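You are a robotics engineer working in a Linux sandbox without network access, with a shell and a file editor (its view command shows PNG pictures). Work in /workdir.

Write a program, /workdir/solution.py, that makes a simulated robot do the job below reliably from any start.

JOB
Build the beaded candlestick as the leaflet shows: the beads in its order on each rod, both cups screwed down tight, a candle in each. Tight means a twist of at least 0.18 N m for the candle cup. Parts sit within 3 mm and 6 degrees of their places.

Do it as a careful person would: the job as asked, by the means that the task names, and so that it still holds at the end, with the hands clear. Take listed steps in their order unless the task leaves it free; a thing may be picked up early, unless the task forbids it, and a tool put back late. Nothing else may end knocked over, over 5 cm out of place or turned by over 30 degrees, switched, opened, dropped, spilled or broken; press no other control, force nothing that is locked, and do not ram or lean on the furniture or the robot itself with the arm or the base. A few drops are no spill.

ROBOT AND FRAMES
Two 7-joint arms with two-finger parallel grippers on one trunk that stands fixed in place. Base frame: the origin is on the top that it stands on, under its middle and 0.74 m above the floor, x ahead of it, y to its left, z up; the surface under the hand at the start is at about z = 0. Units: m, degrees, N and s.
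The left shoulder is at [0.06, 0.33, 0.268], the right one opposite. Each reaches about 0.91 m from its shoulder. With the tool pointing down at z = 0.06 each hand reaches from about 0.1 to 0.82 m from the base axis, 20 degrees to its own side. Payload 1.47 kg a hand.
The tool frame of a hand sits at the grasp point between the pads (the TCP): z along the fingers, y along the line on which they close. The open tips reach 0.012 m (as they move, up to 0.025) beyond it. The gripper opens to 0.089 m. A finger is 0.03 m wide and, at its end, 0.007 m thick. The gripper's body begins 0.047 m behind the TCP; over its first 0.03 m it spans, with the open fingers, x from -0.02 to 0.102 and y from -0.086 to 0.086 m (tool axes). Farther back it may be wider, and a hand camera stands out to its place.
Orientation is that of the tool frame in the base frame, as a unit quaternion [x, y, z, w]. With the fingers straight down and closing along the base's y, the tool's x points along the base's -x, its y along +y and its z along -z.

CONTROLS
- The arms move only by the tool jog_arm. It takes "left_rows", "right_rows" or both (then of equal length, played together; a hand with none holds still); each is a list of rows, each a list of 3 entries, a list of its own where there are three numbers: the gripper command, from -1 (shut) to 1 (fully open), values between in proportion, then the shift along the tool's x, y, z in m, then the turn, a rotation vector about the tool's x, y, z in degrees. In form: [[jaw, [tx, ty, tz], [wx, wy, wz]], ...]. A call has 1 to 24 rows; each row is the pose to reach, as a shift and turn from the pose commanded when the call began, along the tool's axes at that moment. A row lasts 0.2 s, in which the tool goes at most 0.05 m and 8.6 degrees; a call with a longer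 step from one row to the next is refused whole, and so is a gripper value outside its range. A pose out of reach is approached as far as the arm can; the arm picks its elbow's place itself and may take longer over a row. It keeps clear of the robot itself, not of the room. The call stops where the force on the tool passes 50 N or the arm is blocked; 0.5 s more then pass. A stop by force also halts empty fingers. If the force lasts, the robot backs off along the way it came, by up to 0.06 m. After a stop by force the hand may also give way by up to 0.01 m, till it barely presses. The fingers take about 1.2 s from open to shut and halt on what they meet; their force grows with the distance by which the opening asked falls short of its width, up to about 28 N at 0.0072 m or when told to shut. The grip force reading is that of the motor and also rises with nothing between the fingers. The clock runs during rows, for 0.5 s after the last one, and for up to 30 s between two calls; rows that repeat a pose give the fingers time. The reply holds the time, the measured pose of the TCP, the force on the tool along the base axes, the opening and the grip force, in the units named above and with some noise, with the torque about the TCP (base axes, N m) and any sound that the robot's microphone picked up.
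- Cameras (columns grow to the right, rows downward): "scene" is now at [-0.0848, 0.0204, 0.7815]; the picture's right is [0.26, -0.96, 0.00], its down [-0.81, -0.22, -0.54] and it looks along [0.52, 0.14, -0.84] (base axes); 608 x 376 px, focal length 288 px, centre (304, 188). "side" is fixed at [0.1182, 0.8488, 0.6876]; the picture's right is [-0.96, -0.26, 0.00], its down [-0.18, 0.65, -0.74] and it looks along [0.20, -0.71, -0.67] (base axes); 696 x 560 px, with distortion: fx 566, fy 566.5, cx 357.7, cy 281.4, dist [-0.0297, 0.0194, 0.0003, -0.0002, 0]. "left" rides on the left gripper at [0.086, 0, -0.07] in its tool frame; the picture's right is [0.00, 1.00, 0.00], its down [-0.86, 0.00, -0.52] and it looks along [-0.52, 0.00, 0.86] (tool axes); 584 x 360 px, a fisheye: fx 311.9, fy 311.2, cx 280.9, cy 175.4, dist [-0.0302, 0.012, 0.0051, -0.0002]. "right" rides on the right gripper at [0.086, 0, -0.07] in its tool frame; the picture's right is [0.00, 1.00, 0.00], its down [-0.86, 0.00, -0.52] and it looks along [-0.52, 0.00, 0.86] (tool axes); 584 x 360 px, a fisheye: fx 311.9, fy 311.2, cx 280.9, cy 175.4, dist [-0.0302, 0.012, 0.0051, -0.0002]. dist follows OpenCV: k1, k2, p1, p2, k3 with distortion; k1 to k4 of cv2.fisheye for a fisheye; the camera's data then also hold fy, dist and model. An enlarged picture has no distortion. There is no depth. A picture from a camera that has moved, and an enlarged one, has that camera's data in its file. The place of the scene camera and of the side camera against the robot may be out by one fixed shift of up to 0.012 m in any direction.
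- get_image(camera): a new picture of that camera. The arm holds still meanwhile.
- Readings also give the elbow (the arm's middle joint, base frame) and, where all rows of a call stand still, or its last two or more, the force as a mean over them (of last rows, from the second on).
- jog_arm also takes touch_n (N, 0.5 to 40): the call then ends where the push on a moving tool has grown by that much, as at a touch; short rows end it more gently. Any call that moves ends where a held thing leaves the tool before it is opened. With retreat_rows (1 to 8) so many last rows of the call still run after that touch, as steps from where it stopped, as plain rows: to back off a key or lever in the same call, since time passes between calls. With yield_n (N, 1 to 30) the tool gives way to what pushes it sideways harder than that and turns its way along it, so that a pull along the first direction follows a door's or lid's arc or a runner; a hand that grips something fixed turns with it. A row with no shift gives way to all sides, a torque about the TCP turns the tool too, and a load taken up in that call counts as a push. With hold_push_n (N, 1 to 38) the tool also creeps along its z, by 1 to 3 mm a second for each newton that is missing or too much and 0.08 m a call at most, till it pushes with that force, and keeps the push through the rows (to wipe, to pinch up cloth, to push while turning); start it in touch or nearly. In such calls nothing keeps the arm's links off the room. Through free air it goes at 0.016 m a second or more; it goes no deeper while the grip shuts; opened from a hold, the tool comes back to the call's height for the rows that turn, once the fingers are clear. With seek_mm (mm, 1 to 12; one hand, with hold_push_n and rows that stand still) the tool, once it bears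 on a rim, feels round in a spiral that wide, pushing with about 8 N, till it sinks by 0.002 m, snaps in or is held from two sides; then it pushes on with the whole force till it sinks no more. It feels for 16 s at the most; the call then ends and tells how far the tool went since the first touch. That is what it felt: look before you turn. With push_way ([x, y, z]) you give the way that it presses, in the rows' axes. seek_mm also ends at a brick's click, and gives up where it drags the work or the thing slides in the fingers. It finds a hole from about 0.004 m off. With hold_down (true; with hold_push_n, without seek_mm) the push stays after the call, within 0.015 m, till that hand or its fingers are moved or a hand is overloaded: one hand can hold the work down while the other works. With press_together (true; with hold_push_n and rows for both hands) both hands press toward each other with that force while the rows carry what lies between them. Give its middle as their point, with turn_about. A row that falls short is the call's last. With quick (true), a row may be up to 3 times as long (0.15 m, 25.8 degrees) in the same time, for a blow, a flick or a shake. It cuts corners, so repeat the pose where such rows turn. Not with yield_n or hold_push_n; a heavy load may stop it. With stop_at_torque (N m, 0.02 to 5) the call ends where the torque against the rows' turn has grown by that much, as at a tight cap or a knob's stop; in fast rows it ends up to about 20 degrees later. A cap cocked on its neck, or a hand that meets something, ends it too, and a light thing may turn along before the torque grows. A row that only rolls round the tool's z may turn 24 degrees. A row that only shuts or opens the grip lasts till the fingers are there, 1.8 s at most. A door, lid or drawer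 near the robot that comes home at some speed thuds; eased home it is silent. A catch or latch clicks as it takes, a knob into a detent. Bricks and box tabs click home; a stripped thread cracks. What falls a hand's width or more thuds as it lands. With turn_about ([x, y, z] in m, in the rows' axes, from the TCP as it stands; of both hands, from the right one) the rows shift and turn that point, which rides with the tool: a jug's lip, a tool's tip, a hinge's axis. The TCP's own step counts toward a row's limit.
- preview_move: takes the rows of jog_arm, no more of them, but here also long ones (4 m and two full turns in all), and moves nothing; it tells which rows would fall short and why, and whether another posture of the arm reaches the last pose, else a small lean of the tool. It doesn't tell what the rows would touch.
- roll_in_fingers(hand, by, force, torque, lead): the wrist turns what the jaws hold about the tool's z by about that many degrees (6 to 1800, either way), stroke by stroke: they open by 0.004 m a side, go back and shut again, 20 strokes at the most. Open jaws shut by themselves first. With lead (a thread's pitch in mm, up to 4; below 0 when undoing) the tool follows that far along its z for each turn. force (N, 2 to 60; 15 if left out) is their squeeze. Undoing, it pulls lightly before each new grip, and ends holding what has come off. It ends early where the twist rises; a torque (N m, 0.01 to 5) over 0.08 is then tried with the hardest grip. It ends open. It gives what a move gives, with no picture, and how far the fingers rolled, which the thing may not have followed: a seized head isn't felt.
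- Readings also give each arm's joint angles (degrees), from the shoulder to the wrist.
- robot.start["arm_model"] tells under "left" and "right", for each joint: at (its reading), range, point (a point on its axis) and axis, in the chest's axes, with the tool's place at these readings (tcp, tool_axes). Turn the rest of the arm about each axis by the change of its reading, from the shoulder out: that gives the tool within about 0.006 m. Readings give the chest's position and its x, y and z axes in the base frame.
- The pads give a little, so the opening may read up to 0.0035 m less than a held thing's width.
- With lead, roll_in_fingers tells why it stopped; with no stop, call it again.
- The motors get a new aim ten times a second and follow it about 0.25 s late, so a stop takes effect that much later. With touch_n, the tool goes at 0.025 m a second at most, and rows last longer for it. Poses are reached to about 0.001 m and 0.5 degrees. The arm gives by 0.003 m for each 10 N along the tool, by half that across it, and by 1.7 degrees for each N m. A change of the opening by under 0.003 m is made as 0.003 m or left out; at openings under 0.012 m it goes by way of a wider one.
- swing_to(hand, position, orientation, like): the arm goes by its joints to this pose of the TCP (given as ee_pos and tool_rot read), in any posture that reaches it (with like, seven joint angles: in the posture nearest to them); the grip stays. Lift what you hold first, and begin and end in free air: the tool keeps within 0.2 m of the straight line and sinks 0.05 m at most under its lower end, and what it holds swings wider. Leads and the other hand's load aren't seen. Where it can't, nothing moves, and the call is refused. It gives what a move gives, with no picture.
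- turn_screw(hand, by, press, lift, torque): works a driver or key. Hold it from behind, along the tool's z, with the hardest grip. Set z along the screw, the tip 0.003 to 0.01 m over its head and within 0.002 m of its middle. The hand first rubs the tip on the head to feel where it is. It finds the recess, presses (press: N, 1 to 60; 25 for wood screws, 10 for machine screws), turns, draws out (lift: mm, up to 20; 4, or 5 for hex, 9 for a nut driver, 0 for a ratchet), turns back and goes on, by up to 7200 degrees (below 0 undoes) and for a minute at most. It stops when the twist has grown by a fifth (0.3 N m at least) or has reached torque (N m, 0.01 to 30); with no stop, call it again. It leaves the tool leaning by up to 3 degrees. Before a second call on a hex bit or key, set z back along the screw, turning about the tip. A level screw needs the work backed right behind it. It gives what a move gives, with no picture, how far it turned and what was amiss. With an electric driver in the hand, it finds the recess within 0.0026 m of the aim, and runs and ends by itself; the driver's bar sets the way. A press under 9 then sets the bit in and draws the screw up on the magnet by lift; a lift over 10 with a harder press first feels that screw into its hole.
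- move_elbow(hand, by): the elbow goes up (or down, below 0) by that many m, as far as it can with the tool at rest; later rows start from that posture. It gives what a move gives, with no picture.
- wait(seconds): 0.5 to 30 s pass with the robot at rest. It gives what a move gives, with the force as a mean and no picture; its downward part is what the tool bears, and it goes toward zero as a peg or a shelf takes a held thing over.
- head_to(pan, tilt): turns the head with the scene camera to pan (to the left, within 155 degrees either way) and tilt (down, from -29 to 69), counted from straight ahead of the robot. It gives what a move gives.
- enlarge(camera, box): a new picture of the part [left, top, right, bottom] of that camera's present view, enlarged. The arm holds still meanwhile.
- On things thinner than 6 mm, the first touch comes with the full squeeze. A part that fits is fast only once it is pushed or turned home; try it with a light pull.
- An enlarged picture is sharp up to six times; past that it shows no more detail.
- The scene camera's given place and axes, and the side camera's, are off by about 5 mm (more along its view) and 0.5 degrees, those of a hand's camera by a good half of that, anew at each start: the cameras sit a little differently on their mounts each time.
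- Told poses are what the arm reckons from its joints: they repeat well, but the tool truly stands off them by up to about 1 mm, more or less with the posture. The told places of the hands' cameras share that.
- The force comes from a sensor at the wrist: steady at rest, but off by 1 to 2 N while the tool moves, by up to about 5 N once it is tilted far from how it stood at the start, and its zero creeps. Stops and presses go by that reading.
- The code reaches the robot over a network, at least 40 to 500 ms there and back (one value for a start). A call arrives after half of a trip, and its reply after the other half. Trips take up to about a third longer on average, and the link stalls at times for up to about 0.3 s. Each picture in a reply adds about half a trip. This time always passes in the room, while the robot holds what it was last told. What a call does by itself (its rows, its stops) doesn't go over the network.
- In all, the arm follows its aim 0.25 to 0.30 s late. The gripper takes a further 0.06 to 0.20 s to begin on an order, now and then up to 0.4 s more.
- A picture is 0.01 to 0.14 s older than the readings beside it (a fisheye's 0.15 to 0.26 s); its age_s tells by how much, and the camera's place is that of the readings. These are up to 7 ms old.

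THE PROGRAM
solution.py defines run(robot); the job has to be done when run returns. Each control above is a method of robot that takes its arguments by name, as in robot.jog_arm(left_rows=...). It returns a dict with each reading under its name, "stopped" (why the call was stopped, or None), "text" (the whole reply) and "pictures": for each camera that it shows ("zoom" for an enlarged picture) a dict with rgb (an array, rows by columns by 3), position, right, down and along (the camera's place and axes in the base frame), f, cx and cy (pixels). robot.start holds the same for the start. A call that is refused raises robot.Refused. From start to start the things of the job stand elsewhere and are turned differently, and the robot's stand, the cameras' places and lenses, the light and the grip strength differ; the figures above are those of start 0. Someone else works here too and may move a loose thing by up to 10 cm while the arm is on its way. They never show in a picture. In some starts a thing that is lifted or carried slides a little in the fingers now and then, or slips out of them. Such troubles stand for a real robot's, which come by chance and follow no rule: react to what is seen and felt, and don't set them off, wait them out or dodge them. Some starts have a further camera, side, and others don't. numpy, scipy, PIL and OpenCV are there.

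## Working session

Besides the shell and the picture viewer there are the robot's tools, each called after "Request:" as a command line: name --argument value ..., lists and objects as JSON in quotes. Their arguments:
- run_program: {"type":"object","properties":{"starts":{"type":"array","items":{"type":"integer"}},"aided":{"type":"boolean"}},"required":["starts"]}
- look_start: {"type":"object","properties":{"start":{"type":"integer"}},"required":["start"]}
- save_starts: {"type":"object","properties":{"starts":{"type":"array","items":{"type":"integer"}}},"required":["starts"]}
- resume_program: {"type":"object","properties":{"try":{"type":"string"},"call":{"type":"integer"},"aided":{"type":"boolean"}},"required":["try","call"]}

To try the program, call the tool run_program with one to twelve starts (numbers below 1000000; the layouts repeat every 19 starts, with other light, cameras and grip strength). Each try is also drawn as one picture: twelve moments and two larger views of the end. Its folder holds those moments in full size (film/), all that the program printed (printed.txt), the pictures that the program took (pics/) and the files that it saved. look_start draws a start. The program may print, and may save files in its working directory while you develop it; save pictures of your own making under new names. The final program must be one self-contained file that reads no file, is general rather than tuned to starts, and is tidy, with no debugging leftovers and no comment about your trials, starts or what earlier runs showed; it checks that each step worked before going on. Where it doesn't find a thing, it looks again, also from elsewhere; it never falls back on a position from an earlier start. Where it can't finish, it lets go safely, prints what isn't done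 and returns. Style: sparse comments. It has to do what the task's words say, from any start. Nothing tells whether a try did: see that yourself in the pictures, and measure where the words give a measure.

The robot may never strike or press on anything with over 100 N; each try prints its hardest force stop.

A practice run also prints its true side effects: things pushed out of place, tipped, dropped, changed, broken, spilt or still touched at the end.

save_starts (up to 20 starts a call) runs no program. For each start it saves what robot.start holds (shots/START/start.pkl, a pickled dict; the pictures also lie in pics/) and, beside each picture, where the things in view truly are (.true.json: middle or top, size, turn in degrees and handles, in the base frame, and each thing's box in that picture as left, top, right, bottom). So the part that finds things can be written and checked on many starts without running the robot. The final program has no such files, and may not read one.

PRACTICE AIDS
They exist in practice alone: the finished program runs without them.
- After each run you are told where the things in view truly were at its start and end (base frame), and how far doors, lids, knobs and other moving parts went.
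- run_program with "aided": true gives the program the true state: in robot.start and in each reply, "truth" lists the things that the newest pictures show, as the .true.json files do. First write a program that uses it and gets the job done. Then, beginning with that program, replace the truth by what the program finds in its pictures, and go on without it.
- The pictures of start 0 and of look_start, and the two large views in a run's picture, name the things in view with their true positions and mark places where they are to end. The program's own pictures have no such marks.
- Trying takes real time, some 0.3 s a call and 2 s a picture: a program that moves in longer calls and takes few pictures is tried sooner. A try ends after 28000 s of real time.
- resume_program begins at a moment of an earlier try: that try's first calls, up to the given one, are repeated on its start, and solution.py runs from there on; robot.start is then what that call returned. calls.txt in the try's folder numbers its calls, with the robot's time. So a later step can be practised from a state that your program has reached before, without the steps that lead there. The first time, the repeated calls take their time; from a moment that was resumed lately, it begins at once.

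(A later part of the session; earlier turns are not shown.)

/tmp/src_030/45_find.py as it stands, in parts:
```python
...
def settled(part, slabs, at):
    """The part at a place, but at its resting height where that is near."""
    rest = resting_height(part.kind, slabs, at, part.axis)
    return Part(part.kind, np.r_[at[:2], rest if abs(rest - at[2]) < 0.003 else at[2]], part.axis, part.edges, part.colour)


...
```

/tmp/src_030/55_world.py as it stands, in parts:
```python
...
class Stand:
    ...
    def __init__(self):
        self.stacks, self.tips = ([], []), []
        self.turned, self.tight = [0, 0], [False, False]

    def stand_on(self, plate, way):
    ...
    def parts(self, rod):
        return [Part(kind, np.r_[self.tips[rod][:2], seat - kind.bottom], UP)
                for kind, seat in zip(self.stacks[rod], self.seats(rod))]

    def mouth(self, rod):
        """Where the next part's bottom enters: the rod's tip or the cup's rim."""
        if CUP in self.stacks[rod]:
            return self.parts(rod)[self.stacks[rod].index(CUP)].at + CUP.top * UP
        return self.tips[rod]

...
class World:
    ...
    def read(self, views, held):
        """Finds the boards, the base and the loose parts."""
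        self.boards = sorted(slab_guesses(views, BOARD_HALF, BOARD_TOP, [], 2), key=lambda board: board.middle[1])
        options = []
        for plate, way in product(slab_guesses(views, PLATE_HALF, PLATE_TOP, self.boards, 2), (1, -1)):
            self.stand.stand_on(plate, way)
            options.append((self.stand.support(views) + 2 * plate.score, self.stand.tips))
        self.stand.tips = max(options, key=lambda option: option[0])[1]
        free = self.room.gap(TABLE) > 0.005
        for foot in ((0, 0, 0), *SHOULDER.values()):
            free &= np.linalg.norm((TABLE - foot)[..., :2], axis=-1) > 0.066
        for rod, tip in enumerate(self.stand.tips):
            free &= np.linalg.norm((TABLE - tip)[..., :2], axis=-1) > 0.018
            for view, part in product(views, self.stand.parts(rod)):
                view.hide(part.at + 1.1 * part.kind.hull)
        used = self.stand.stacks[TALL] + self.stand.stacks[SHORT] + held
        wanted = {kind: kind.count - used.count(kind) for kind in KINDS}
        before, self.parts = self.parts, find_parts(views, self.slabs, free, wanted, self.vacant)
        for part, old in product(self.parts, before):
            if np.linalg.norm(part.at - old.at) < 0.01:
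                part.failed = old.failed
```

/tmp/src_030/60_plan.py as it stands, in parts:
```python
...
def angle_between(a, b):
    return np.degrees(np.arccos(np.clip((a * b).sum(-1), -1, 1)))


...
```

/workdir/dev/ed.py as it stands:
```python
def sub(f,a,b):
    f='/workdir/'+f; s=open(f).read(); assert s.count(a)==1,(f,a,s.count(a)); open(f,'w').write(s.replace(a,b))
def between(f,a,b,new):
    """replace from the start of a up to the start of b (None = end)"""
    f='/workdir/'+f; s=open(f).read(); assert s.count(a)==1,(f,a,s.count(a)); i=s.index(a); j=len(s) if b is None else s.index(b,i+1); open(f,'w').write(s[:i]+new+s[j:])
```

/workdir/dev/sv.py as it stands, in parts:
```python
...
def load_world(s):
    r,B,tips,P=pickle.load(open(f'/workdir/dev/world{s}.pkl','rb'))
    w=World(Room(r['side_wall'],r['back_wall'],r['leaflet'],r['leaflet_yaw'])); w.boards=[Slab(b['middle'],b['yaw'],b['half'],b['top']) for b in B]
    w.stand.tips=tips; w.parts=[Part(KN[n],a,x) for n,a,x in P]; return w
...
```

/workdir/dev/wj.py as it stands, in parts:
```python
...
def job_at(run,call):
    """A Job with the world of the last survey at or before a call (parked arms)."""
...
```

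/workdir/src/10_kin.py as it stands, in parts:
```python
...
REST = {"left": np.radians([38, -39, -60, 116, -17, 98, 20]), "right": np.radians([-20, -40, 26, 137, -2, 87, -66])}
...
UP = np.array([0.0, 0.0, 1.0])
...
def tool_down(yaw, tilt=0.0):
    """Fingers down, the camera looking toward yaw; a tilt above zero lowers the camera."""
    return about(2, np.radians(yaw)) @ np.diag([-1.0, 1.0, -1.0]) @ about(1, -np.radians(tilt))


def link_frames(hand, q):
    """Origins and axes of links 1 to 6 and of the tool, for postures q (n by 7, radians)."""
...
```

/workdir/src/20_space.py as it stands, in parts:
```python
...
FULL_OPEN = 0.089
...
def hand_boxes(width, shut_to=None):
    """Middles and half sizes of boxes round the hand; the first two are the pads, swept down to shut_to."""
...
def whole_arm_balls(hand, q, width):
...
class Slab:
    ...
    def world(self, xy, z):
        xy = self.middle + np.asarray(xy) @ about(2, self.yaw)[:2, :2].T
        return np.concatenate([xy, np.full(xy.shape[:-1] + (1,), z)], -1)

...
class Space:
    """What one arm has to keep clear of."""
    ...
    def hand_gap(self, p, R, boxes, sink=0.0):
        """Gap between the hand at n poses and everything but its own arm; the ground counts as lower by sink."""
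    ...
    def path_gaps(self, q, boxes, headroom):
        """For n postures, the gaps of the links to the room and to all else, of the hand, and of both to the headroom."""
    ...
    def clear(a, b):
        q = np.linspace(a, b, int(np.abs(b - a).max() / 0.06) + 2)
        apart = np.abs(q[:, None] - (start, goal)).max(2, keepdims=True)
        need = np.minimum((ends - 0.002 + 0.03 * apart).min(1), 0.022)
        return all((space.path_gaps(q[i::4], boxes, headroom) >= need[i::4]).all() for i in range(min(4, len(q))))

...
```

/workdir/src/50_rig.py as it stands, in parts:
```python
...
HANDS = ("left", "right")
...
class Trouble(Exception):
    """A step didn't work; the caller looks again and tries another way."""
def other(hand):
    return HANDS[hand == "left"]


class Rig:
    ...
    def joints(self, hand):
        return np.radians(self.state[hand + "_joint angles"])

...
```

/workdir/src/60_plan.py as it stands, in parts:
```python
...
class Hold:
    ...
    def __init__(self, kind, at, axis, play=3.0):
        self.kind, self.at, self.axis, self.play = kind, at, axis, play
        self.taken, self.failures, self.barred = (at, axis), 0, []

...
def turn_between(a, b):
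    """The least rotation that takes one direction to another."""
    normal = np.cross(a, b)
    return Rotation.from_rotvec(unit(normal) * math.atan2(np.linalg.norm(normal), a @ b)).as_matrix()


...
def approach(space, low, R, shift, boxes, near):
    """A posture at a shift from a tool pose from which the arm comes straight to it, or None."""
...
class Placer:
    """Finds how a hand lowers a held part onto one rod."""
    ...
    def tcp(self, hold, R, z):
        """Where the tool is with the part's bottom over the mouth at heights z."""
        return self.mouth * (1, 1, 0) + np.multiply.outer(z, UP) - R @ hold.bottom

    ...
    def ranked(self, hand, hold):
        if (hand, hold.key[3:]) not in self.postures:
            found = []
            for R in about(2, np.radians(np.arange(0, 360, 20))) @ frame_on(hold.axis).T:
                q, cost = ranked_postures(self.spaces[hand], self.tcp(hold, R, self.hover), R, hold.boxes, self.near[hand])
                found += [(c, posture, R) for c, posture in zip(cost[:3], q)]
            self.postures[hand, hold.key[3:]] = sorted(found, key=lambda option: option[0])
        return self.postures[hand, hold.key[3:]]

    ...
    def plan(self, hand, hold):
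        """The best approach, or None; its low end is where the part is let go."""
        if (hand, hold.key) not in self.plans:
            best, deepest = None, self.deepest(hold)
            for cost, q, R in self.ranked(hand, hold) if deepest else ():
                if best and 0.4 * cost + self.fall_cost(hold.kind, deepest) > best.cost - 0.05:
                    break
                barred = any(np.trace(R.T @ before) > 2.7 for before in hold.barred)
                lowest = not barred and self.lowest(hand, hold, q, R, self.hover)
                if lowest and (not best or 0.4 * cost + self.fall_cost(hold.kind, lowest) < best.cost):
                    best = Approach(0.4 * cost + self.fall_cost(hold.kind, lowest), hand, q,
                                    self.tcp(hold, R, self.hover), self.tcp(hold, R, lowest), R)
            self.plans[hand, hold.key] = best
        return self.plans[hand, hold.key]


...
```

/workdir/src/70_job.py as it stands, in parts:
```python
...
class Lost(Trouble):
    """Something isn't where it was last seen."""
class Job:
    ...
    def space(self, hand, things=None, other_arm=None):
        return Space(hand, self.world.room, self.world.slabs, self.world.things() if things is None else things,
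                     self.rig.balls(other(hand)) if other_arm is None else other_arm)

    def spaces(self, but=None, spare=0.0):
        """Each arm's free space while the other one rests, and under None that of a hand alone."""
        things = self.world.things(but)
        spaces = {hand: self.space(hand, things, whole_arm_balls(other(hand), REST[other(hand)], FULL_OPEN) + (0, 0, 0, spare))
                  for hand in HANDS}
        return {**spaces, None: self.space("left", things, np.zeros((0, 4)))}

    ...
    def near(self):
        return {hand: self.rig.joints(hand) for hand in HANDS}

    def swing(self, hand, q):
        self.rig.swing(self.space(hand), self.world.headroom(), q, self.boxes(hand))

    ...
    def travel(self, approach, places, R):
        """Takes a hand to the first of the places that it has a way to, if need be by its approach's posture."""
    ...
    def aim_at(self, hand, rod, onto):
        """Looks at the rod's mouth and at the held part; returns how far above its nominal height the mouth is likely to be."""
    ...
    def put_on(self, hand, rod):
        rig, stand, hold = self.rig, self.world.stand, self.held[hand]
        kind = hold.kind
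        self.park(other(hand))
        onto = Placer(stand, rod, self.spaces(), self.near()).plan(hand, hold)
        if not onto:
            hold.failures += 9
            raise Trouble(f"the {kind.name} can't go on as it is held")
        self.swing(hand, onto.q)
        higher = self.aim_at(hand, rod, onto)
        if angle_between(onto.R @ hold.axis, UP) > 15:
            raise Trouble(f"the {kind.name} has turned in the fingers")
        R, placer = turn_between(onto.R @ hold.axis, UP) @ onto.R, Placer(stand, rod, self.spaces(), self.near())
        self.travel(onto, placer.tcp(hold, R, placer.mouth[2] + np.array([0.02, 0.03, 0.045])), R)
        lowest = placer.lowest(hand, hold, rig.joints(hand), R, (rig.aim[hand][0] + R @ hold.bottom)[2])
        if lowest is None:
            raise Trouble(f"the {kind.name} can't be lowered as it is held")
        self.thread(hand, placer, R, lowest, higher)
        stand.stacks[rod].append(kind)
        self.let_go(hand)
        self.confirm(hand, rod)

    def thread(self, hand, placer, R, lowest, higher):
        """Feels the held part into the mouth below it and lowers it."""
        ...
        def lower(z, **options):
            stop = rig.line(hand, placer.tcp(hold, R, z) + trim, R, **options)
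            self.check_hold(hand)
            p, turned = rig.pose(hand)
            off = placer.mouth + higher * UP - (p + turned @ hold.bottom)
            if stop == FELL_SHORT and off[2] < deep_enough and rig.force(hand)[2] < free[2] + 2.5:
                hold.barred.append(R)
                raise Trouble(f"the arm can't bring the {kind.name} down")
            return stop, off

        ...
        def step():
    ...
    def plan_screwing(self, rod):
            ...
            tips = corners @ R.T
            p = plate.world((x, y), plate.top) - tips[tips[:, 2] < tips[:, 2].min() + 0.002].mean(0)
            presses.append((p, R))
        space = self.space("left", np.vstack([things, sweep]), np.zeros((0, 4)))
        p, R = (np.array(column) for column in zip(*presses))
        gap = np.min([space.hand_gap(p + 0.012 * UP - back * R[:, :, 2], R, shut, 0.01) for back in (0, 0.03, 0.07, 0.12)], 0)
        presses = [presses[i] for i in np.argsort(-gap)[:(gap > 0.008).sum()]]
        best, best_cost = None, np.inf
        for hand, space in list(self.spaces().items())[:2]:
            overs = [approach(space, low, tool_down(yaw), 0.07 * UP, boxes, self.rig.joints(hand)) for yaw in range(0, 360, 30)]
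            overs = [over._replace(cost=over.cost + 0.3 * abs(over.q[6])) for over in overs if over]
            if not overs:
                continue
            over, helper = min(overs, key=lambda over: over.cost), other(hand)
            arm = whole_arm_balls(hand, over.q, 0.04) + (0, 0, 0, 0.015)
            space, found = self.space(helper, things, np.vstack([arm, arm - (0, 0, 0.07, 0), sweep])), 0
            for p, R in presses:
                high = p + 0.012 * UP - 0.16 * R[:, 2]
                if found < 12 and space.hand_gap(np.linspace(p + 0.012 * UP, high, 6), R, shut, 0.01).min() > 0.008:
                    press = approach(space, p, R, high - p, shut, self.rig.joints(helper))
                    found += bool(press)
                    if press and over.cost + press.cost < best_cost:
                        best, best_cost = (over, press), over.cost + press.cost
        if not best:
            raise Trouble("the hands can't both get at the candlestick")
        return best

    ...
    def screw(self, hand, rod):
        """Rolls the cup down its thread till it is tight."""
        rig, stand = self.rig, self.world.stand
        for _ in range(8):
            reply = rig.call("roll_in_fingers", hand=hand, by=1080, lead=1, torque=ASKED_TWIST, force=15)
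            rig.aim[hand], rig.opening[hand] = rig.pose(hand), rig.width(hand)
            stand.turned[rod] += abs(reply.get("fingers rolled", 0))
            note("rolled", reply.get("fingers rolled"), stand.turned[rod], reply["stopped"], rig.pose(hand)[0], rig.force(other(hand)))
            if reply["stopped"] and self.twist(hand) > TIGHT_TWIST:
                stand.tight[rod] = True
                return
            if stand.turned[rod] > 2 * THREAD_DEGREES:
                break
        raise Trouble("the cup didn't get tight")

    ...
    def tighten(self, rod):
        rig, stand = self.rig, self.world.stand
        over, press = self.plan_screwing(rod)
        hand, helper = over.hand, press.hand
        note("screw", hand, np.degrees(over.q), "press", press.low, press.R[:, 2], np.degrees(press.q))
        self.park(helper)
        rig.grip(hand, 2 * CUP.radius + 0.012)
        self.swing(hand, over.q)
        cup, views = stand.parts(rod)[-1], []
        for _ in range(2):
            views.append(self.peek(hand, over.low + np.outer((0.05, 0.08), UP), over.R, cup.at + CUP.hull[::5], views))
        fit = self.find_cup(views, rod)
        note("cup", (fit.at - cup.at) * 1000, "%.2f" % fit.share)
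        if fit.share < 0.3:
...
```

```bash
cd /workdir && cat src/40_shapes.py src/45_find.py
```

```text
# ---------------------------------------------------------------- shapes

def circles(rings, count):
    """Points round the z axis for each (radius, height), and their directions."""
    angle = (np.arange(count) + 0.5) * 2 * np.pi / count
    r, z = np.reshape(rings, (-1, 2)).T[:, :, None]
    c, s = np.cos(angle) + 0 * r, np.sin(angle) + 0 * r
    return np.stack([r * c, r * s, z + 0 * c], -1).reshape(-1, 3), np.stack([-s, c, 0 * c], -1).reshape(-1, 3)


class Shape:
    """A turned thing. Each list holds (radius, height) in mm from its middle: the outer wall as convex pieces
    from the bottom up, the inner wall from the top down, and the edges that show as rings."""

    POINTS = 64

    def __init__(self, pieces, inner, rims, goes_on=False):
        self.goes_on = goes_on
        self.pieces = [0.001 * np.array(piece, float) for piece in pieces]
        self.rims = 0.001 * np.array(rims, float)
        self.outer = np.vstack(self.pieces)
        self.radius, (self.bottom, self.top) = self.outer[:, 0].max(), self.outer[[0, -1], 1]
        self.size = np.linalg.norm(self.outer, axis=1).max()
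        self.solid = np.zeros((1200, 300), np.uint8)
        profile = np.vstack([self.outer, 0.001 * np.array(inner, float)])
        cv2.fillPoly(self.solid, [np.round(self.cell(*profile.T)).astype(np.int32)], 1)
        self.solid = cv2.erode(self.solid, np.ones((3, 3), np.uint8))
        self.tables, self.hull = {}, circles(self.outer, 16)[0]
        wall = np.vstack([(0, self.bottom), self.outer, (0, self.top)])
        run = np.r_[0, np.cumsum(np.linalg.norm(np.diff(wall, axis=0), axis=1))]
        rings = np.stack([np.interp(np.arange(0.002, run[-1], 0.004), run, v) for v in wall.T], 1)
        self.skin = np.vstack([circles(ring, int(ring[0] * 2 * np.pi / 0.005) + 1)[0] for ring in rings])

    @staticmethod
    def cell(r, z):
        return np.stack([r * 1e4, z * 1e4 + 600], -1)

    def seen_from(self, eye):
        """Evenly spread points and directions of the edges that show from a place, and their whole length."""
        sight = frame_on(unit(eye))

        def flat(points):
            c = (points - eye) @ sight
            return c[:, :2] * np.linalg.norm(eye) / -c[:, 2:]

        points, ways = [], []
        for piece in self.pieces:
            cloud = circles(piece, 72)[0]
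            loop = cloud[cv2.convexHull(np.float32(flat(cloud)), returnPoints=False).ravel()]
            loop = np.vstack([loop, loop[:1]])
            run = np.r_[0, np.cumsum(np.linalg.norm(np.diff(flat(loop), axis=0), axis=1))]
            line = np.stack([np.interp(np.arange(0, run[-1], 0.0007), run, v) for v in loop.T], 1)
            points.append(line)
            ways.append(unit(np.roll(line, -1, 0) - np.roll(line, 1, 0)))
        for rim in self.rims:
            ring, way = circles(rim, int(rim[0] * 2 * np.pi / 0.0007) + 4)
            apart = np.linalg.norm(flat(ring)[:, None] - flat(np.vstack(points)), axis=2).min(1) > 0.0007
            points.append(ring[apart])
            ways.append(way[apart])
        points, ways = np.vstack(points), np.vstack(ways)
        ray = points[:, None] + unit(eye - points)[:, None] * np.geomspace(0.0006, 2 * self.size, 30)[:, None]
        shown = ~sample(self.solid, self.cell(np.hypot(ray[..., 0], ray[..., 1]), ray[..., 2]), True).any(1)
        shown &= ~(self.goes_on & (points[:, 2] < self.bottom + 1e-5))
        points, ways = points[shown], ways[shown]
        run = np.cumsum(np.linalg.norm(flat(points + 0.0007 * ways) - flat(points), axis=1))
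        pick = np.searchsorted(run, (np.arange(self.POINTS) + 0.5) * run[-1] / self.POINTS)
        return points[pick], ways[pick], run[-1]

    def edges(self, view, at, axis):
        """Points, directions and whole length of the edges in a view, for one or many poses."""
        sight = view.at - at
        distance = min((0.12, 0.2, 0.4), key=lambda d: abs(d - np.linalg.norm(sight.reshape(-1, 3)[0])))
        if distance not in self.tables:
            table = [self.seen_from(distance * np.array([math.sin(e), 0, math.cos(e)]))
                     for e in np.radians(np.arange(1.5, 180, 3))]
            self.tables[distance] = [np.array(column) for column in zip(*table)]
        row = np.degrees(np.arccos(np.clip((unit(sight) * axis).sum(-1), -1, 1))) // 3
        y = unit(np.cross(axis, sight + 1e-7))
        R = np.stack(np.broadcast_arrays(np.cross(y, axis), y, axis), -2)
        points, ways, length = (column[np.minimum(row, 59).astype(int)] for column in self.tables[distance])
        return at[..., None, :] + points @ R, ways @ R, length

    def outline(self, view, at, R):
        return self.edges(view, at, R[:, 2])[:2]

    def depth_below(self, axis):
        """How far the lowest point lies under the middle."""
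        up = axis[..., 2:]
        return (self.outer[:, 0] * np.sqrt(np.maximum(1 - up ** 2, 0)) - self.outer[:, 1] * up).max(-1)


class Kind(Shape):
    """A sort of part: how many there are, and the ranges of its brightness, redness, yellowness and goldness."""

    def __init__(self, name, count, colour, *profile):
        super().__init__(*profile)
        self.name, self.count, self.colour = name, count, np.array(colour, np.float32)
        self.height, self.is_bead = -2 * self.bottom, name.endswith("bead")


def bead(radius, height, bulge, shoulder):
    t, end = np.sin(np.linspace(-np.pi / 2, np.pi / 2, 15)), height / 2
    hole = [(4.55, end), (3.45, end - 1.1), (3.45, 1.1 - end), (4.55, -end)]
    return [np.stack([radius - bulge * t ** 2 - shoulder * t ** 8, t * end], 1)], hole, hole


ANY = (-9, 9)
BRASS = [ANY, (-0.15, 0.6), ANY, (0.45, 9)]
SPACER = Kind("spacer bead", 4, [(-9, -0.5), (-0.25, 0.35), (-9, 0.35), ANY], *bead(9.45, 12, 1.0, 0.3))
ROUND = Kind("round bead", 3, [ANY, (-9, -0.3), ANY, ANY], *bead(13.75, 24, 4.6, 1.0))
DISC = Kind("disc bead", 3, [(-0.4, 9), (-0.2, 0.2), (-9, 0.2), ANY], *bead(12.9, 12, 2.15, 0.65))
BARREL = Kind("barrel bead", 2, [ANY, (0.38, 9), (0.5, 9), ANY], *bead(11.9, 28, 2.5, 0.3))
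SMALL = Kind("small bead", 2, [ANY, (0.5, 9), ANY, (-9, -0.4)], *bead(11.35, 19, 3.2, 0.8))
DISH = Kind("dish", 2, BRASS, [[(9, -5), (24, -1), (27.5, 5)]], [(25.9, 5), (23, 0), (3.55, 0), (3.55, -5)],
            [(27.5, 5), (25.9, 5), (23, 0), (3.55, 0), (3.55, -5), (9, -5)])
CUP = Kind("cup", 2, BRASS, [[(9, -17.6), (9, -8.3)], [(9, -8.3), (13.35, -3.6), (13.35, 17.6)]],
           [(12.1, 17.6), (11, 16.2), (11, -2.6), (0, -2.6), (0, -8), (3, -8), (3, -17.6)],
           [(13.35, 17.6), (12.1, 17.6), (11, 16.2), (11, -2.6), (13.35, -3.6), (9, -17.6), (3, -17.6)])
CANDLE = Kind("candle", 2, [ANY, (-0.15, 0.38), ANY, (0.27, 0.5)],
              [[(10.5, -37.5), (10.5, 30), (2, 37.5)], [(0.6, 37.5), (0.6, 43.5)]], [(0, 43.5), (0, -37.5)],
              [(10.5, -37.5)])
KINDS = (ROUND, SMALL, BARREL, SPACER, DISC, DISH, CUP, CANDLE)
ROD_ENDS = [Shape([[(2.87, -bare), (2.87, -1.4), (1.95, 0)]], [(0, 0), (0, -bare)], [(1.95, 0), (2.87, -1.4)], goes_on=True)
            for bare in (22, 11, 6)]


# ---------------------------------------------------------------- finding things

BOARD_HALF, BOARD_TOP = (0.095, 0.13), 0.009
PLATE_HALF, PLATE_TOP = (0.09, 0.0375), 0.014
CELL = 0.0025
TABLE = np.moveaxis(np.mgrid[0.02:0.62:CELL, -0.5:0.74:CELL, 0:1][..., 0], 0, -1)


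def grid(span, step):
    """Level shifts up to a span."""
    count = int(span / step)
    return step * np.mgrid[-count:count + 1, -count:count + 1, 0:1].reshape(3, -1).T


def wall_place(views, across, along, axis):
    """Where the grey top gives way to a warmer wall, or None."""
    points = np.zeros((len(across), len(along), 3))
    points[..., axis], points[..., 1 - axis] = across[:, None], along
    values = np.hstack([np.where(v.shows(points), v.tones(points, 1.0)[..., 1:].sum(-1), np.nan) for v in views])
    known = np.isfinite(values).sum(1) > 8
    if known.sum() < 24:
        return None
    rise = np.convolve(np.nanmedian(values[known], 1), np.repeat([1, -1], 10) / 10, "valid")
    return across[known][rise.argmax() + 10] if rise.max() > 0.03 else None


def side_wall(views):
    return wall_place(views, np.arange(-0.38, -0.68, -0.002), np.arange(0.2, 0.55, 0.004), 1)


def back_wall(views, side):
    return wall_place(views, np.arange(0.5, 0.86, 0.002), np.r_[side + 0.05:side + 0.36:0.004, 0.56:0.72:0.004], 0)


def find_leaflet(views, near, span, step):
    """The middle and yaw of the leaflet's front edge, by the paper being brighter than what lies round it."""
    side, rise = np.array([0, Room.LEAFLET_HALF, 0]), 0.6 * Room.LEAFLET_RISE
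    points, ways = segments(np.array([(side + rise, side), (side, -side), (-side, rise - side)]), 0.012)
    inward = 0.8 * step * np.cross(unit(np.cross(rise, side)), ways)
    shifts = np.mgrid[-span[0]:span[0]:step, -span[1]:span[1]:step, 0:1].reshape(3, -1).T
    views = [view for view in views if view.shows(near + points).any()]
    found = []
    for yaw in np.radians(np.arange(-8, 8.1, 1.0)):
        pairs = near + shifts[:, None, None] + np.array([points + inward, points - inward]) @ about(2, yaw).T
        total, seen = 0.0, 8
        for view in views:
            shown, bright = view.shows(pairs).all(1), view.tones(pairs, 1.5)[..., 0]
            total, seen = total + (shown * np.tanh(5 * (bright[:, 0] - bright[:, 1]))).sum(1), seen + shown.sum(1)
        score = total / seen - 1.2 * np.linalg.norm(shifts, axis=1) - 0.3 * abs(yaw)
        found.append((score.max(), near + shifts[score.argmax()], yaw))
    return max(found, key=lambda guess: guess[0])[1:]


def level_map(views, z, value):
    """The mean over the views of value(view, points) on the table's grid at heights z, and how many views show each cell."""
    points = TABLE + np.multiply.outer(z + 0 * TABLE[..., 0], UP)
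    total, seen = np.zeros(TABLE.shape[:2], complex), np.zeros(TABLE.shape[:2])
    for view in views:
        shown = view.shows(points)
        if shown.any():
            total[shown] += value(view, points[shown])
            seen += shown
    return total / np.maximum(seen, 1), seen


def slab_guesses(views, half, top, taken, count):
    """The best places for a flat box's outline, by edges that don't belong to the slabs already taken."""
    def lines(view, points):
        blur = view.blur_for(view.at * (1, 1, 0), 0.001)
        strengths = [view.edge(*view.normals(points, about(2, a)[:, 0]), blur) for a in np.arange(4) * np.pi / 4]
        field = np.dot(np.transpose(strengths), (1, 1j, -1, -1j))
        return field / (np.abs(field) + 0.06)

    field, _ = level_map(views, top, lines)
    for slab in taken:
        field[slab.outside(TABLE) < 0.006] = 0
    reach = int(np.hypot(*half) / CELL) + 2
    yaws, scores = np.radians(np.arange(-90, 90, 2.0)), []
    for yaw in yaws:
        points, ways = Slab((0, 0), yaw, half, top).rim(CELL / 2)
        kernel = np.zeros((2 * reach + 1,) * 2, np.float32)
        np.add.at(kernel, tuple(np.round(points[:, :2] / CELL).astype(int).T + reach), np.round((ways @ about(2, yaw))[:, 0] ** 2) * 2 - 1)
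        scores.append(cv2.filter2D(np.float32((field * np.exp(-2j * yaw)).real), -1, kernel / len(points), borderType=cv2.BORDER_CONSTANT))
    scores, slabs = np.array(scores), []
    for _ in range(count):
        k, i, j = np.unravel_index(scores.argmax(), scores.shape)
        slabs.append(fit_slab(views, Slab(TABLE[i, j, :2], yaws[k], half, top), (0.003, 0.002, 0.0012)))
        slabs[-1].score = scores[k, i, j]
        scores[:, slabs[-1].outside(TABLE) < 0.6 * min(half)] = 0
    return slabs


def fit_slab(views, slab, reaches):
    points, ways = Slab((0, 0), 0, slab.half, slab.top).rim(0.004)

    def outline(view, at, R):
        rim = at + points @ R.T
        facing = (np.cross(ways, UP) @ R.T * (view.at - rim)).sum(1) > 0
        return rim - np.outer(facing, slab.top * UP), ways @ R.T

    fit = Fit(views, outline, np.r_[slab.middle, 0], about(2, slab.yaw), (0.004, 0.004, 1e-4, 1e-4, 1e-4, 0.04),
              reaches, (0.0005, 0.001))
    return Slab(fit.at[:2], math.atan2(fit.R[1, 0], fit.R[0, 0]), slab.half, slab.top)


def ground(slabs, points):
    """The height of what lies under the points."""
    return np.max([0 * points[..., 0]] + [slab.top * (slab.outside(points) < 0) for slab in slabs], 0)


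def directions(tilts, step):
    """Unit vectors at the given tilts from the vertical, about a step apart (degrees)."""
    found = []
    for tilt in np.radians(tilts):
        yaws = np.linspace(0, 2 * np.pi, max(round(360 * math.sin(tilt) / step), 1), endpoint=False)
        found.append(about(2, yaws) @ (math.sin(tilt), 0, math.cos(tilt)))
    return np.vstack(found)


def likely_axes(kind):
    if kind.is_bead:
        axes = directions((0, 45, 90), 40)
        return axes[(axes[:, 2] > 0.1) | (axes[:, 1] > -0.01)]
    return {DISH: directions((0, 24, 180), 18), CUP: directions((0, 90, 180), 24), CANDLE: directions((0, 90), 10)}[kind]


def all_axes(kind):
    if kind.is_bead:
        axes = directions(np.arange(0, 91, 18), 20)
        return axes[(axes[:, 2] > 0.1) | (axes[:, 1] > -0.01)]
    if kind is DISH:
        return directions((0, 10, 20, 30, 160, 180), 11)
    return directions((0, 20, 65, 78, 90, 102, 115, 180), 14) if kind is CUP else directions((0, 8, 80, 90, 100), 8)


def resting_height(kind, slabs, at, axis):
    skin = kind.skin @ frame_on(axis).T
    skin = skin[skin[:, 2] < skin[:, 2].min() + 0.014]
    lowest = skin[skin[:, 2].argmin()] * (1, 1, 0) - kind.depth_below(axis) * UP
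    skin = np.vstack([lowest, skin[::len(skin) // 60 + 1]])
    return (ground(slabs, at[..., None, :] + skin) - skin[:, 2]).max(-1)


def colour_match(kind, view, points, leeway=0.0):
    tone = view.tones(points, 2.2) - view.grey
    tone = np.concatenate([tone, tone[..., 2:] - tone[..., 1:2]], -1)
    inside = np.minimum(tone - kind.colour[:, 0], kind.colour[:, 1] - tone) / (0.3, 0.1, 0.1, 0.08)
    return np.clip(inside.min(-1) + 0.5 + leeway, 0, 1)


def colour_share(kind, views, at, axis, near):
    """How much of a part's body has its kind's colour; near views get leeway for the hand's shadow."""
    heights = np.linspace(kind.bottom, -kind.bottom, 7)[1:-1]
    radii = 0.72 * np.interp(heights, *kind.outer.T[::-1])
    points = at + circles(np.column_stack([radii, heights]), 10)[0] @ frame_on(axis).T
    return (sum((colour_match(kind, view, points, 1.0 * near) * view.shows(points)).sum() for view in views)
            / (sum(view.shows(points).sum() for view in views) + 5))


def pose_scores(shape, views, at, axes, size):
    """For n poses, the length of outline that lies on edges less that which doesn't, and the share that does."""
    total, found, seen = np.zeros((3, len(at)))
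    for view in views:
        half = np.array(view.rgb.shape[1::-1]) / 2
        rows = np.flatnonzero((np.abs(view.project(at) - half) < 1.12 * half).all(1))
        for part in np.array_split(rows, len(rows) // 3000 + 1) if len(rows) else ():
            points, ways, length = shape.edges(view, at[part], axes[part])
            uv, normal = view.normals(points, ways)
            strength, shown = view.edge(uv, normal, view.blur_for(at[part[0]], size)), sample(view.open, uv, True)
            support = (shown * strength / (strength + 0.15)).mean(-1)
            total[part] += length * (support - 0.25 * shown.mean(-1))
            found[part] += support
            seen[part] += shown.mean(-1)
    return total / (seen + 0.5), found / (seen + 0.15)


class Part:
    def __init__(self, kind, at, axis, edges=0.0, colour=0.0):
        self.kind, self.at, self.axis, self.edges, self.colour = kind, at, axis, edges, colour
        self.balls = as_balls(at + kind.skin @ frame_on(axis).T, 0.0005)
        self.failed, self.seen_closely = [], False

    @property
    def score(self):
        return self.edges * min(self.colour / 0.5, 1) ** 0.7

    def reluctance(self, grasp):
        """What a grasp costs for being in doubt, or like those that failed."""
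        return 0.3 * (not self.seen_closely) + sum(
            0.4 + (np.trace(grasp.R.T @ R) > 2.7) * (1 + (unit(grasp.lift) @ unit(lift) > 0.97)) for R, lift in self.failed)


def locate(kind, views, slabs, at, axes, span, near=False):
    """The part that rests near a place, upright or with its axis near one of the given ones."""
    views = [view for view in views if view.shows(at + kind.hull).any()] or views[:1]
    step, slack, height_error = (0.0013, (0.0003, 0.001), 0.0012) if near else (0.0018, (0.0007, 0.004), 0.001)
    shifts, axes = grid(span, step), np.vstack([UP, axes[axes[:, 2] < 0.999]])
    places = np.array([(at + shifts) * (1, 1, 0) + np.outer(resting_height(kind, slabs, at + shifts, axis), UP) for axis in axes])
    coarse, _ = pose_scores(kind, views, places.reshape(-1, 3), np.repeat(axes, len(shifts), 0), step / 2)
    coarse, fits = coarse.reshape(len(axes), -1), []
    for tried in range(min(5 if near else 4, len(axes))):
        k = coarse.max(1).argmax() if tried else 0
        fit = Fit(views, kind.outline, places[k, coarse[k].argmax()], frame_on(axes[k]),
                  [0.003, 0.003, height_error] + [0.2 if tried else 0.002] * 3, (0.002, 0.0014, 0.001, 0.0007, 0.0005)[:4 + near], slack)
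        length = np.mean([kind.edges(view, fit.at, fit.R[:, 2])[2] for view, _ in fit.shifts])
        steady = not tried or not 0.25 < abs(fit.R[2, 2]) < (0.995 if kind is CUP else 2)
        fits.append((length * (fit.share - 0.25 - (0 if steady else 0.04 if near or kind is DISH else 0.1)), fit))
        alike = axes @ axes[k]
        coarse[(np.abs(alike) if kind.is_bead else alike) > (0.97 if kind is DISH or not tried else 0.9)] = -1
    fit = max(fits, key=lambda pair: pair[0])[1]
    axis = fit.R[:, 2]
    if abs(axis[2]) > math.cos(math.radians(9 if kind.is_bead else 3)):
        axis = UP * (1 if kind.is_bead else np.sign(axis[2]))
    shown = max(view.shows(kind.outline(view, fit.at, fit.R)[0]).mean() for view in views)
    return Part(kind, fit.at, axis, fit.share * min(shown + 0.2, 1), colour_share(kind, views, fit.at, axis, near))


def settled(part, slabs, at):
    """The part at a place, but at its resting height where that is near."""
    rest = resting_height(part.kind, slabs, at, part.axis)
    return Part(part.kind, np.r_[at[:2], rest if abs(rest - at[2]) < 0.003 else at[2]], part.axis, part.edges, part.colour)


def nearby_axes(kind, axis):
    if kind.is_bead or kind is CUP:
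        return all_axes(kind)
    axes = directions((0, 12, 24) if kind is DISH else (0, 7, 14), 10) @ frame_on(axis).T
    return axes if kind is DISH else np.vstack([axes, -axes])


def candidates(kind, views, slabs, free):
    """Possible parts of a kind on the free cells of the table's grid, the most likely first."""
    cells, places, axes, cues = [], [], [], {}
    for axis in likely_axes(kind):
        level = 0.01 if kind.is_bead else round(float(kind.depth_below(axis)), 2)
        if level not in cues:
            cue, _ = level_map(views, ground(slabs, TABLE) + level, lambda view, points: colour_match(kind, view, points))
            cues[level] = cv2.GaussianBlur(cue.real, (0, 0), 0.3 * kind.radius / CELL)
        cue = cues[level] * free
        spots = (cue > 0.22) & (cue > 0.6 * cv2.dilate(cue, np.ones((9, 9))))
        at = TABLE[spots] + np.multiply.outer(ground(slabs, TABLE[spots]) + kind.depth_below(axis), UP)
        cells.append(cue[spots])
        places.append(at)
        axes.append(axis + 0 * at)
    cues, places, axes = (np.concatenate(values) for values in (cells, places, axes))
    length, share = pose_scores(kind, views, places, axes, 0.0012)
    score = (length + 0.02) * share * np.minimum(cues, 0.6)
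    while len(score) and score.max() > 0:
        best = score.argmax()
        yield locate(kind, views, slabs, places[best], nearby_axes(kind, axes[best]), 0.004 if kind.is_bead else 0.0075)
        score[np.linalg.norm((places - places[best])[:, :2], axis=1) < 1.1 * kind.radius] = 0


def overlap(a, b):
    """Whether two parts would take up the same room."""
    cores = [part.at + np.linspace(-1, 1, 7)[:, None] * part.axis * max(part.kind.height / 2 - 0.008, 0) for part in (a, b)]
    apart = np.linalg.norm((cores[0][:, None] - cores[1])[..., :2], axis=2).min()
    return apart < 0.65 * (a.kind.radius + b.kind.radius)


def find_parts(views, slabs, free, wanted, vacant):
    """Up to the wanted number of each kind, the surest first; those that a close look didn't find count for less."""
    def busy(view, points):
        xx, _, yy = view.filtered(contrast, view.blur_for(view.at * (1, 1, 0), 0.0012), view.project(points)).T
        return (xx + yy) / (xx + yy + 0.15 ** 2)

    edges, _ = level_map(views, ground(slabs, TABLE) + 0.01, busy)
    guesses = []
    for kind, count in wanted.items():
        near_edges = cv2.GaussianBlur(edges.real, (0, 0), 0.7 * kind.radius / CELL) > 0.08
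        sure = []
        for tried, part in enumerate(candidates(kind, views, slabs, free & near_edges) if count else ()):
            part.edges *= 0.7 ** sum(gone.kind is kind and overlap(gone, part) for gone in vacant)
            guesses.append(part)
            if part.score > 0.55 and not any(overlap(part, known) for known in sure):
                sure.append(part)
            if tried >= count + (1 if len(sure) >= count else 11):
                break
        for part in sure if len(sure) <= count else ():
            free = free & (np.linalg.norm((TABLE - part.at)[..., :2], axis=-1) > kind.radius)
    parts = []
    for part in sorted(guesses, key=lambda part: -part.score):
        if (part.score > 0.2 and sum(p.kind is part.kind for p in parts) < wanted[part.kind]
                and not any(overlap(part, p) for p in parts)):
            parts.append(settled(part, slabs, part.at))
    return parts


def table_tone(views):
    """The bare table's brightness and colour cast in one camera's pictures."""
    points = TABLE[20:180:4, ::4]
    tone = np.vstack([view.tones(points, 1.5)[view.shows(points)] for view in views])
    tone = tone[tone[:, 0] <= max(5.45, np.median(tone[:, 0]))]
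    return np.median(tone[tone[:, 2] <= np.median(tone[:, 2])], 0)


def locate_closely(part, views, slabs):
    """The part as near views show it; where they don't at first, the search is widened."""
    kind = part.kind
    seen = locate(kind, views, slabs, part.at, all_axes(kind), 0.006, near=True)
    if seen.score > 0.5 and np.linalg.norm(seen.at - part.at) < 0.005:
        return seen
    rough = locate(kind, views, slabs, part.at, likely_axes(kind), 0.02)
    again = [locate(kind, views, slabs, guess.at, all_axes(kind), 0.004, near=True) for guess in (seen, rough)]
    return max([seen] + again, key=lambda guess: guess.score)


def locate_held(hold, views):
    """Where a held part sits in the fingers, and the share of its outline found. A bead is too small to show its distance."""
    kind, views, (at, axis) = hold.kind, [view.in_hand() for view in views], hold.taken
    sight = unit(at - MOUNT_AT)
    frame = np.stack([np.cross((0, 1, 0), sight), (0, 1, 0), sight], 1)
    across, along = np.mgrid[-0.012:0.0121:0.0005, -0.008:0.0081:0.004].reshape(2, -1)
    places = at + np.outer(across, frame[:, 0]) + np.outer(along, sight)
    sideways = (0, -5, 5, -10, 10, -15, 15) if kind.is_bead else (0,)
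    axes = np.array([about(1, math.radians(a)) @ unit(axis + (0, math.radians(b), 0))
                     for b, a in product(sideways, (0, *range(-45, 46, 5)))])
    doubt = np.minimum(angle_between(axes, axis) / hold.play, 4) / 20
    support = pose_scores(kind, views, np.tile(places, (len(axes), 1)), np.repeat(axes, len(places), 0), 0.0004)[1]
    support, fits = support.reshape(len(axes), -1) - 6 * np.abs(across) - 6 * np.abs(along), []
    for k in (0, *np.argsort(doubt / 3 - support.max(1))[:6]):
        i = support[k].argmax()
        fit = Fit(views, kind.outline, places[i], frame_on(axes[k]), (0.001, 0.0005, 1e-5, 0.02, 0.02, 0.02),
                  (0.001, 0.0006, 0.0004, 0.0003), (1e-5, 0.002), frame)
        farther = 0 if kind.is_bead else 0.65 * (along[i] + fit.shifts[0][1] @ sight)
        fits.append((fit.share - doubt[k] - 8 * abs(across[i]), fit.at + (farther - along[i]) * sight, fit.R[:, 2], fit.share))
    best = max(fits, key=lambda fit: fit[0])
    note("held", "across %.1f along %.1f turn %.0f" % (1000 * (best[1] - at) @ frame[:, 0], 1000 * (best[1] - at) @ sight, angle_between(best[2], axis)), "%.2f vs %.2f" % (best[3], fits[0][3]))
    return max(fits, key=lambda fit: fit[0])[1:]


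def locate_upright(shape, views, at, span):
    """The fit of an upright shape near a place."""
    shifts, fits = grid(span, 0.0005), []
    support = pose_scores(shape, views, at + shifts, UP + 0 * shifts, 0.0003)[1] - 4 * np.linalg.norm(shifts, axis=1)
    for _ in range(4):
        shift = shifts[support.argmax()]
        fits.append(Fit(views, shape.outline, at + shift, np.eye(3), (0.002, 0.002, 0.0008, 0.01, 0.01, 0.01),
                        (0.0009, 0.0006, 0.0004, 0.0003), (0.0001, 0.0005)))
        support[np.linalg.norm(shifts - shift, axis=1) < 0.0008] = -1
    return max(fits, key=lambda fit: fit.share - 4 * np.linalg.norm(fit.at - at))


def sits_at(part, views):
    """Whether an upright part shows near its place. Brass mirrors too much to be told by its colour."""
    fit = locate_upright(part.kind, views, part.at, 0.007)
    colour = 1 if part.kind in (DISH, CUP) else colour_share(part.kind, views, fit.at, UP, True)
    note("confirm", (fit.at - part.at) * 1000, "%.2f %.2f" % (fit.share, colour))
    return fit.share > 0.28 and fit.share * colour > 0.15
```

```bash
cd /workdir && cat > /tmp/e1.py <<'EOF'
import sys; sys.path.insert(0,'dev')
from ed import *
sub('src/55_world.py','''        self.turned, self.tight = [0, 0], [False, False]
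''','''        self.turned, self.tight, self.failed = [0, 0], [False, False], []

    def reluctance(self, hand, R):
        """What a hand's pose at the candlestick costs for being like those that failed in this step."""
        return sum(0.8 + 4 * (np.trace(R.T @ before) > 2.6) for tried, before in self.failed if tried == hand)
''')
sub('src/55_world.py','''                part.failed = old.failed
''','''                part.failed = old.failed
            if old.seen_closely and old.kind is part.kind and np.linalg.norm(part.at - old.at) < 0.004 and not old.failed[1:]:
                self.parts[self.parts.index(part)] = settled(old, self.slabs, np.r_[part.at[:2], old.at[2]])
''') if 0 else None
sub('src/60_plan.py','''        self.taken, self.failures, self.barred = (at, axis), 0, []''','''        self.taken, self.failures = (at, axis), 0''')
sub('src/60_plan.py','''                found += [(c, posture, R) for c, posture in zip(cost[:3], q)]''',
'''                found += [(c + self.stand.reluctance(hand, R), posture, R) for c, posture in zip(cost[:3], q)]''')
sub('src/60_plan.py','''                barred = any(np.trace(R.T @ before) > 2.7 for before in hold.barred)
                lowest = not barred and self.lowest(hand, hold, q, R, self.hover)
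''','''                lowest = self.lowest(hand, hold, q, R, self.hover)
''')
sub('src/70_job.py','''                hold.barred.append(R)
''','')
between('src/70_job.py','''        self.swing(hand, onto.q)
        higher = self.aim_at''','''        stand.stacks[rod].append(kind)''','''        with self.noting(onto):
            self.swing(hand, onto.q)
            higher = self.aim_at(hand, rod, onto)
            if angle_between(onto.R @ hold.axis, UP) > 15:
                raise Lost(f"the {kind.name} has turned in the fingers")
            R, placer = turn_between(onto.R @ hold.axis, UP) @ onto.R, Placer(stand, rod, self.spaces(), self.near())
            self.travel(onto, placer.tcp(hold, R, placer.mouth[2] + np.array([0.02, 0.03, 0.045])), R)
            lowest = placer.lowest(hand, hold, rig.joints(hand), R, (rig.aim[hand][0] + R @ hold.bottom)[2])
            if lowest is None:
                raise Trouble(f"the {kind.name} can't be lowered as it is held")
            self.thread(hand, placer, R, lowest, higher)
''') if 0 else None
EOF
python3 /tmp/e1.py; grep -n "barred" src/*.py
```

```text
(no output)
```

```bash
cd /workdir && cat > /tmp/e2.py <<'EOF'
import sys; sys.path.insert(0,'dev')
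from ed import *
sub('src/55_world.py','''        self.turned, self.tight, self.failed = [0, 0], [False, False], []

    def reluctance(self, hand, R):
        """What a hand's pose at the candlestick costs for being like those that failed in this step."""
        return sum(0.8 + 4 * (np.trace(R.T @ before) > 2.6) for tried, before in self.failed if tried == hand)
''','''        self.turned, self.tight, self.tried = [0, 0], [False, False], []

    def reluctance(self, hand, R):
        """What a hand's pose at the candlestick costs for being like those already tried in this step."""
        return sum(0.8 + 4 * (np.trace(R.T @ before.R) > 2.6) for before in self.tried if before.hand == hand)
''')
sub('src/70_job.py','''        self.swing(hand, onto.q)
        higher''','''        stand.tried.append(onto)
        self.swing(hand, onto.q)
        higher''')
sub('src/70_job.py','''        stand.stacks[rod].append(kind)
''','''        stand.stacks[rod].append(kind)
        stand.tried.clear()
''')
sub('src/70_job.py','''                stand.tight[rod] = True
''','''                stand.tight[rod] = True
                stand.tried.clear()
''')
sub('src/70_job.py','''        hand, helper = over.hand, press.hand
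''','''        hand, helper = over.hand, press.hand
        stand.tried += [over, press]
''')
sub('src/70_job.py','''        for hand, space in list(self.spaces().items())[:2]:
            overs = [approach(space, low, tool_down(yaw), 0.07 * UP, boxes, self.rig.joints(hand)) for yaw in range(0, 360, 30)]
            overs = [over._replace(cost=over.cost + 0.3 * abs(over.q[6])) for over in overs if over]
''','''        for hand, space in list(self.spaces(spare=0.006).items())[:2]:
            overs = [approach(space, low, R, 0.07 * UP, boxes, self.rig.joints(hand)) for R in map(tool_down, range(0, 360, 30))
                     if space.hand_gap(low + np.outer((0.05, 0.07), UP), R, boxes).min() > 0.007]
            overs = [over._replace(cost=over.cost + 0.3 * abs(over.q[6]) + stand.reluctance(hand, over.R)) for over in overs if over]
''')
sub('src/70_job.py','''                    if press and over.cost + press.cost < best_cost:
                        best, best_cost = (over, press), over.cost + press.cost
''','''                    cost = over.cost + press.cost + stand.reluctance(helper, R) if press else np.inf
                    if cost < best_cost:
                        best, best_cost = (over, press), cost
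''')
EOF
python3 /tmp/e2.py; cd dev; export OMP_NUM_THREADS=1 OPENBLAS_NUM_THREADS=1; cat cap.py | head -40; python3 - <<'EOF'
from wj import *
# REST postures in all rooms
for s in range(19):
    room=job_at(f'025_start{s}',999).world.room if s>=10 else load_world(s).room
    out=[]
    for h in HANDS:
        sp=Space(h,room,[],np.zeros((0,4)),whole_arm_balls(other(h),REST[other(h)],FULL_OPEN))
        out.append((1000*sp.path_gaps(REST[h][None],hand_boxes(FULL_OPEN),np.array([[0.3,0.1,0.2,0.01]]))[0]).round())
    print(s,'%.3f %.3f'%(room.side_wall,room.back_wall),room.leaflet.round(2),out)
for h in HANDS:
    o,a=link_frames(h,REST[h]); print(h,o[2].round(3),o[6].round(3),a[6][0].round(2))
EOF
```

```text
from sv import *
import os
class Cap:
    """Replays captured perception inputs of a run."""
    def __init__(s,run):
        s.run=run; s.C=calls(run); s.items=[]
        with open(f'/workdir/runs/{run}/cap.pkl','rb') as f:
            while True:
                try: s.items.append(pickle.load(f))
                except EOFError: break
    def view(s,i,offset=np.zeros(6),grey=None,hidden=None):
        class Fake: Refused=Exception
        f=Fake(); f.start=next(c[2] for c in s.C[i::-1] if 'left_ee_pos' in c[2]); rig=Rig(f); n,k,r=s.C[i]
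        f.enlarge=lambda **kk:{'pictures':{'zoom':decode(r['pictures']['zoom'])}}
        rig.offset[k['camera']]=offset; v=rig.enlarge(k['camera'],k['box']); v.index=i
        if grey is not None: v.grey=grey
        return v if hidden is None else v.without(hidden)
    def dec(s,a):
        if isinstance(a,list): return [s.dec(b) for b in a]
        if isinstance(a,tuple) and a and isinstance(a[0],str):
            if a[0]=='View': return s.view(*a[1:])
            if a[0]=='Kind': return KN[a[1]]
            if a[0]=='Rod': return ROD_ENDS[a[1]]
            d={k:s.dec(b) for k,b in a[1].items()}
            if a[0]=='Part':
                p=Part(d['kind'],d['at'],d['axis']); p.__dict__.update(d); return p
            o=globals()[a[0]].__new__(globals()[a[0]]); o.__dict__.update(d); return o
        return a
    def get(s,name,ns=None):
        for n,i,a,k in s.items:
            if n==name and (ns is None or i in ns): yield i,s.dec(a),k
def shade(v):
    v=copy.copy(v); v.rgb=np.where(v.open[...,None]>0,v.rgb,v.rgb//2+np.uint8([0,0,90])); return v
0 -0.525 0.736 [0.52 0.17 0.  ] [array([ 55.,  63.,  30., 380.]), array([ 63.,  71.,  30., 324.])]
1 -0.475 0.644 [0.43 0.17 0.  ] [array([ 35.,  43.,  30., 380.]), array([ 48.,  56.,  30., 324.])]
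2 -0.479 0.654 [0.42 0.17 0.  ] [array([ 35.,  43.,  30., 380.]), array([ 48.,  56.,  30., 324.])]
3 -0.527 0.708 [0.47 0.12 0.  ] [array([ 35.,  43.,  30., 380.]), array([ 48.,  56.,  30., 324.])]
4 -0.527 0.690 [0.45 0.15 0.  ] [array([ 35.,  43.,  30., 380.]), array([ 48.,  56.,  30., 324.])]
5 -0.525 0.600 [0.38 0.1  0.  ] [array([ 35.,  43.,  30., 380.]), array([ 34.,  42.,  30., 324.])]
6 -0.477 0.648 [0.42 0.16 0.  ] [array([ 35.,  43.,  30., 380.]), array([ 48.,  56.,  30., 324.])]
7 -0.481 0.612 [0.37 0.16 0.  ] [array([ 35.,  43.,  30., 380.]), array([ 34.,  42.,  30., 324.])]
8 -0.477 0.738 [0.52 0.22 0.  ] [array([ 57.,  65.,  30., 380.]), array([ 65.,  73.,  30., 324.])]
9 -0.525 0.662 [0.42 0.12 0.  ] [array([ 35.,  43.,  30., 380.]), array([ 48.,  56.,  30., 324.])]
10 -0.527 0.612 [0.37 0.18 0.  ] [array([ 35.,  43.,  30., 380.]), array([ 34.,  42.,  30., 324.])]
11 -0.523 0.692 [0.48 0.12 0.  ] [array([ 35.,  43.,  30., 380.]), array([ 48.,  56.,  30., 324.])]
12 -0.477 0.678 [0.48 0.17 0.  ] [array([ 35.,  43.,  30., 380.]), array([ 48.,  56.,  30., 324.])]
13 -0.455 0.636 [0.43 0.14 0.  ] [array([ 35.,  43.,  30., 380.]), array([ 42.,  50.,  30., 324.])]
14 -0.451 0.648 [0.42 0.12 0.  ] [array([ 35.,  43.,  30., 380.]), array([ 48.,  56.,  30., 324.])]
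15 -0.477 0.652 [0.43 0.18 0.  ] [array([ 35.,  43.,  30., 380.]), array([ 48.,  56.,  30., 324.])]
16 -0.441 0.598 [0.37 0.15 0.  ] [array([ 35.,  43.,  30., 380.]), array([ 34.,  42.,  30., 324.])]
17 -0.479 0.680 [0.47 0.11 0.  ] [array([ 35.,  43.,  30., 380.]), array([ 48.,  56.,  30., 324.])]
18 -0.529 0.672 [0.43 0.09 0.  ] [array([ 35.,  43.,  30., 380.]), array([ 48.,  56.,  30., 324.])]
left [[-0.041  0.467  0.512]] [[0.328 0.524 0.31 ]] [[ 0.82  0.55 -0.13]
 [ 0.49 -0.81 -0.31]
 [-0.27  0.19 -0.94]]
right [[-0.075 -0.256  0.523]] [[ 0.322 -0.328  0.298]] [[ 0.39  0.91 -0.12]
 [ 0.86 -0.41 -0.31]
 [-0.34  0.02 -0.94]]
```

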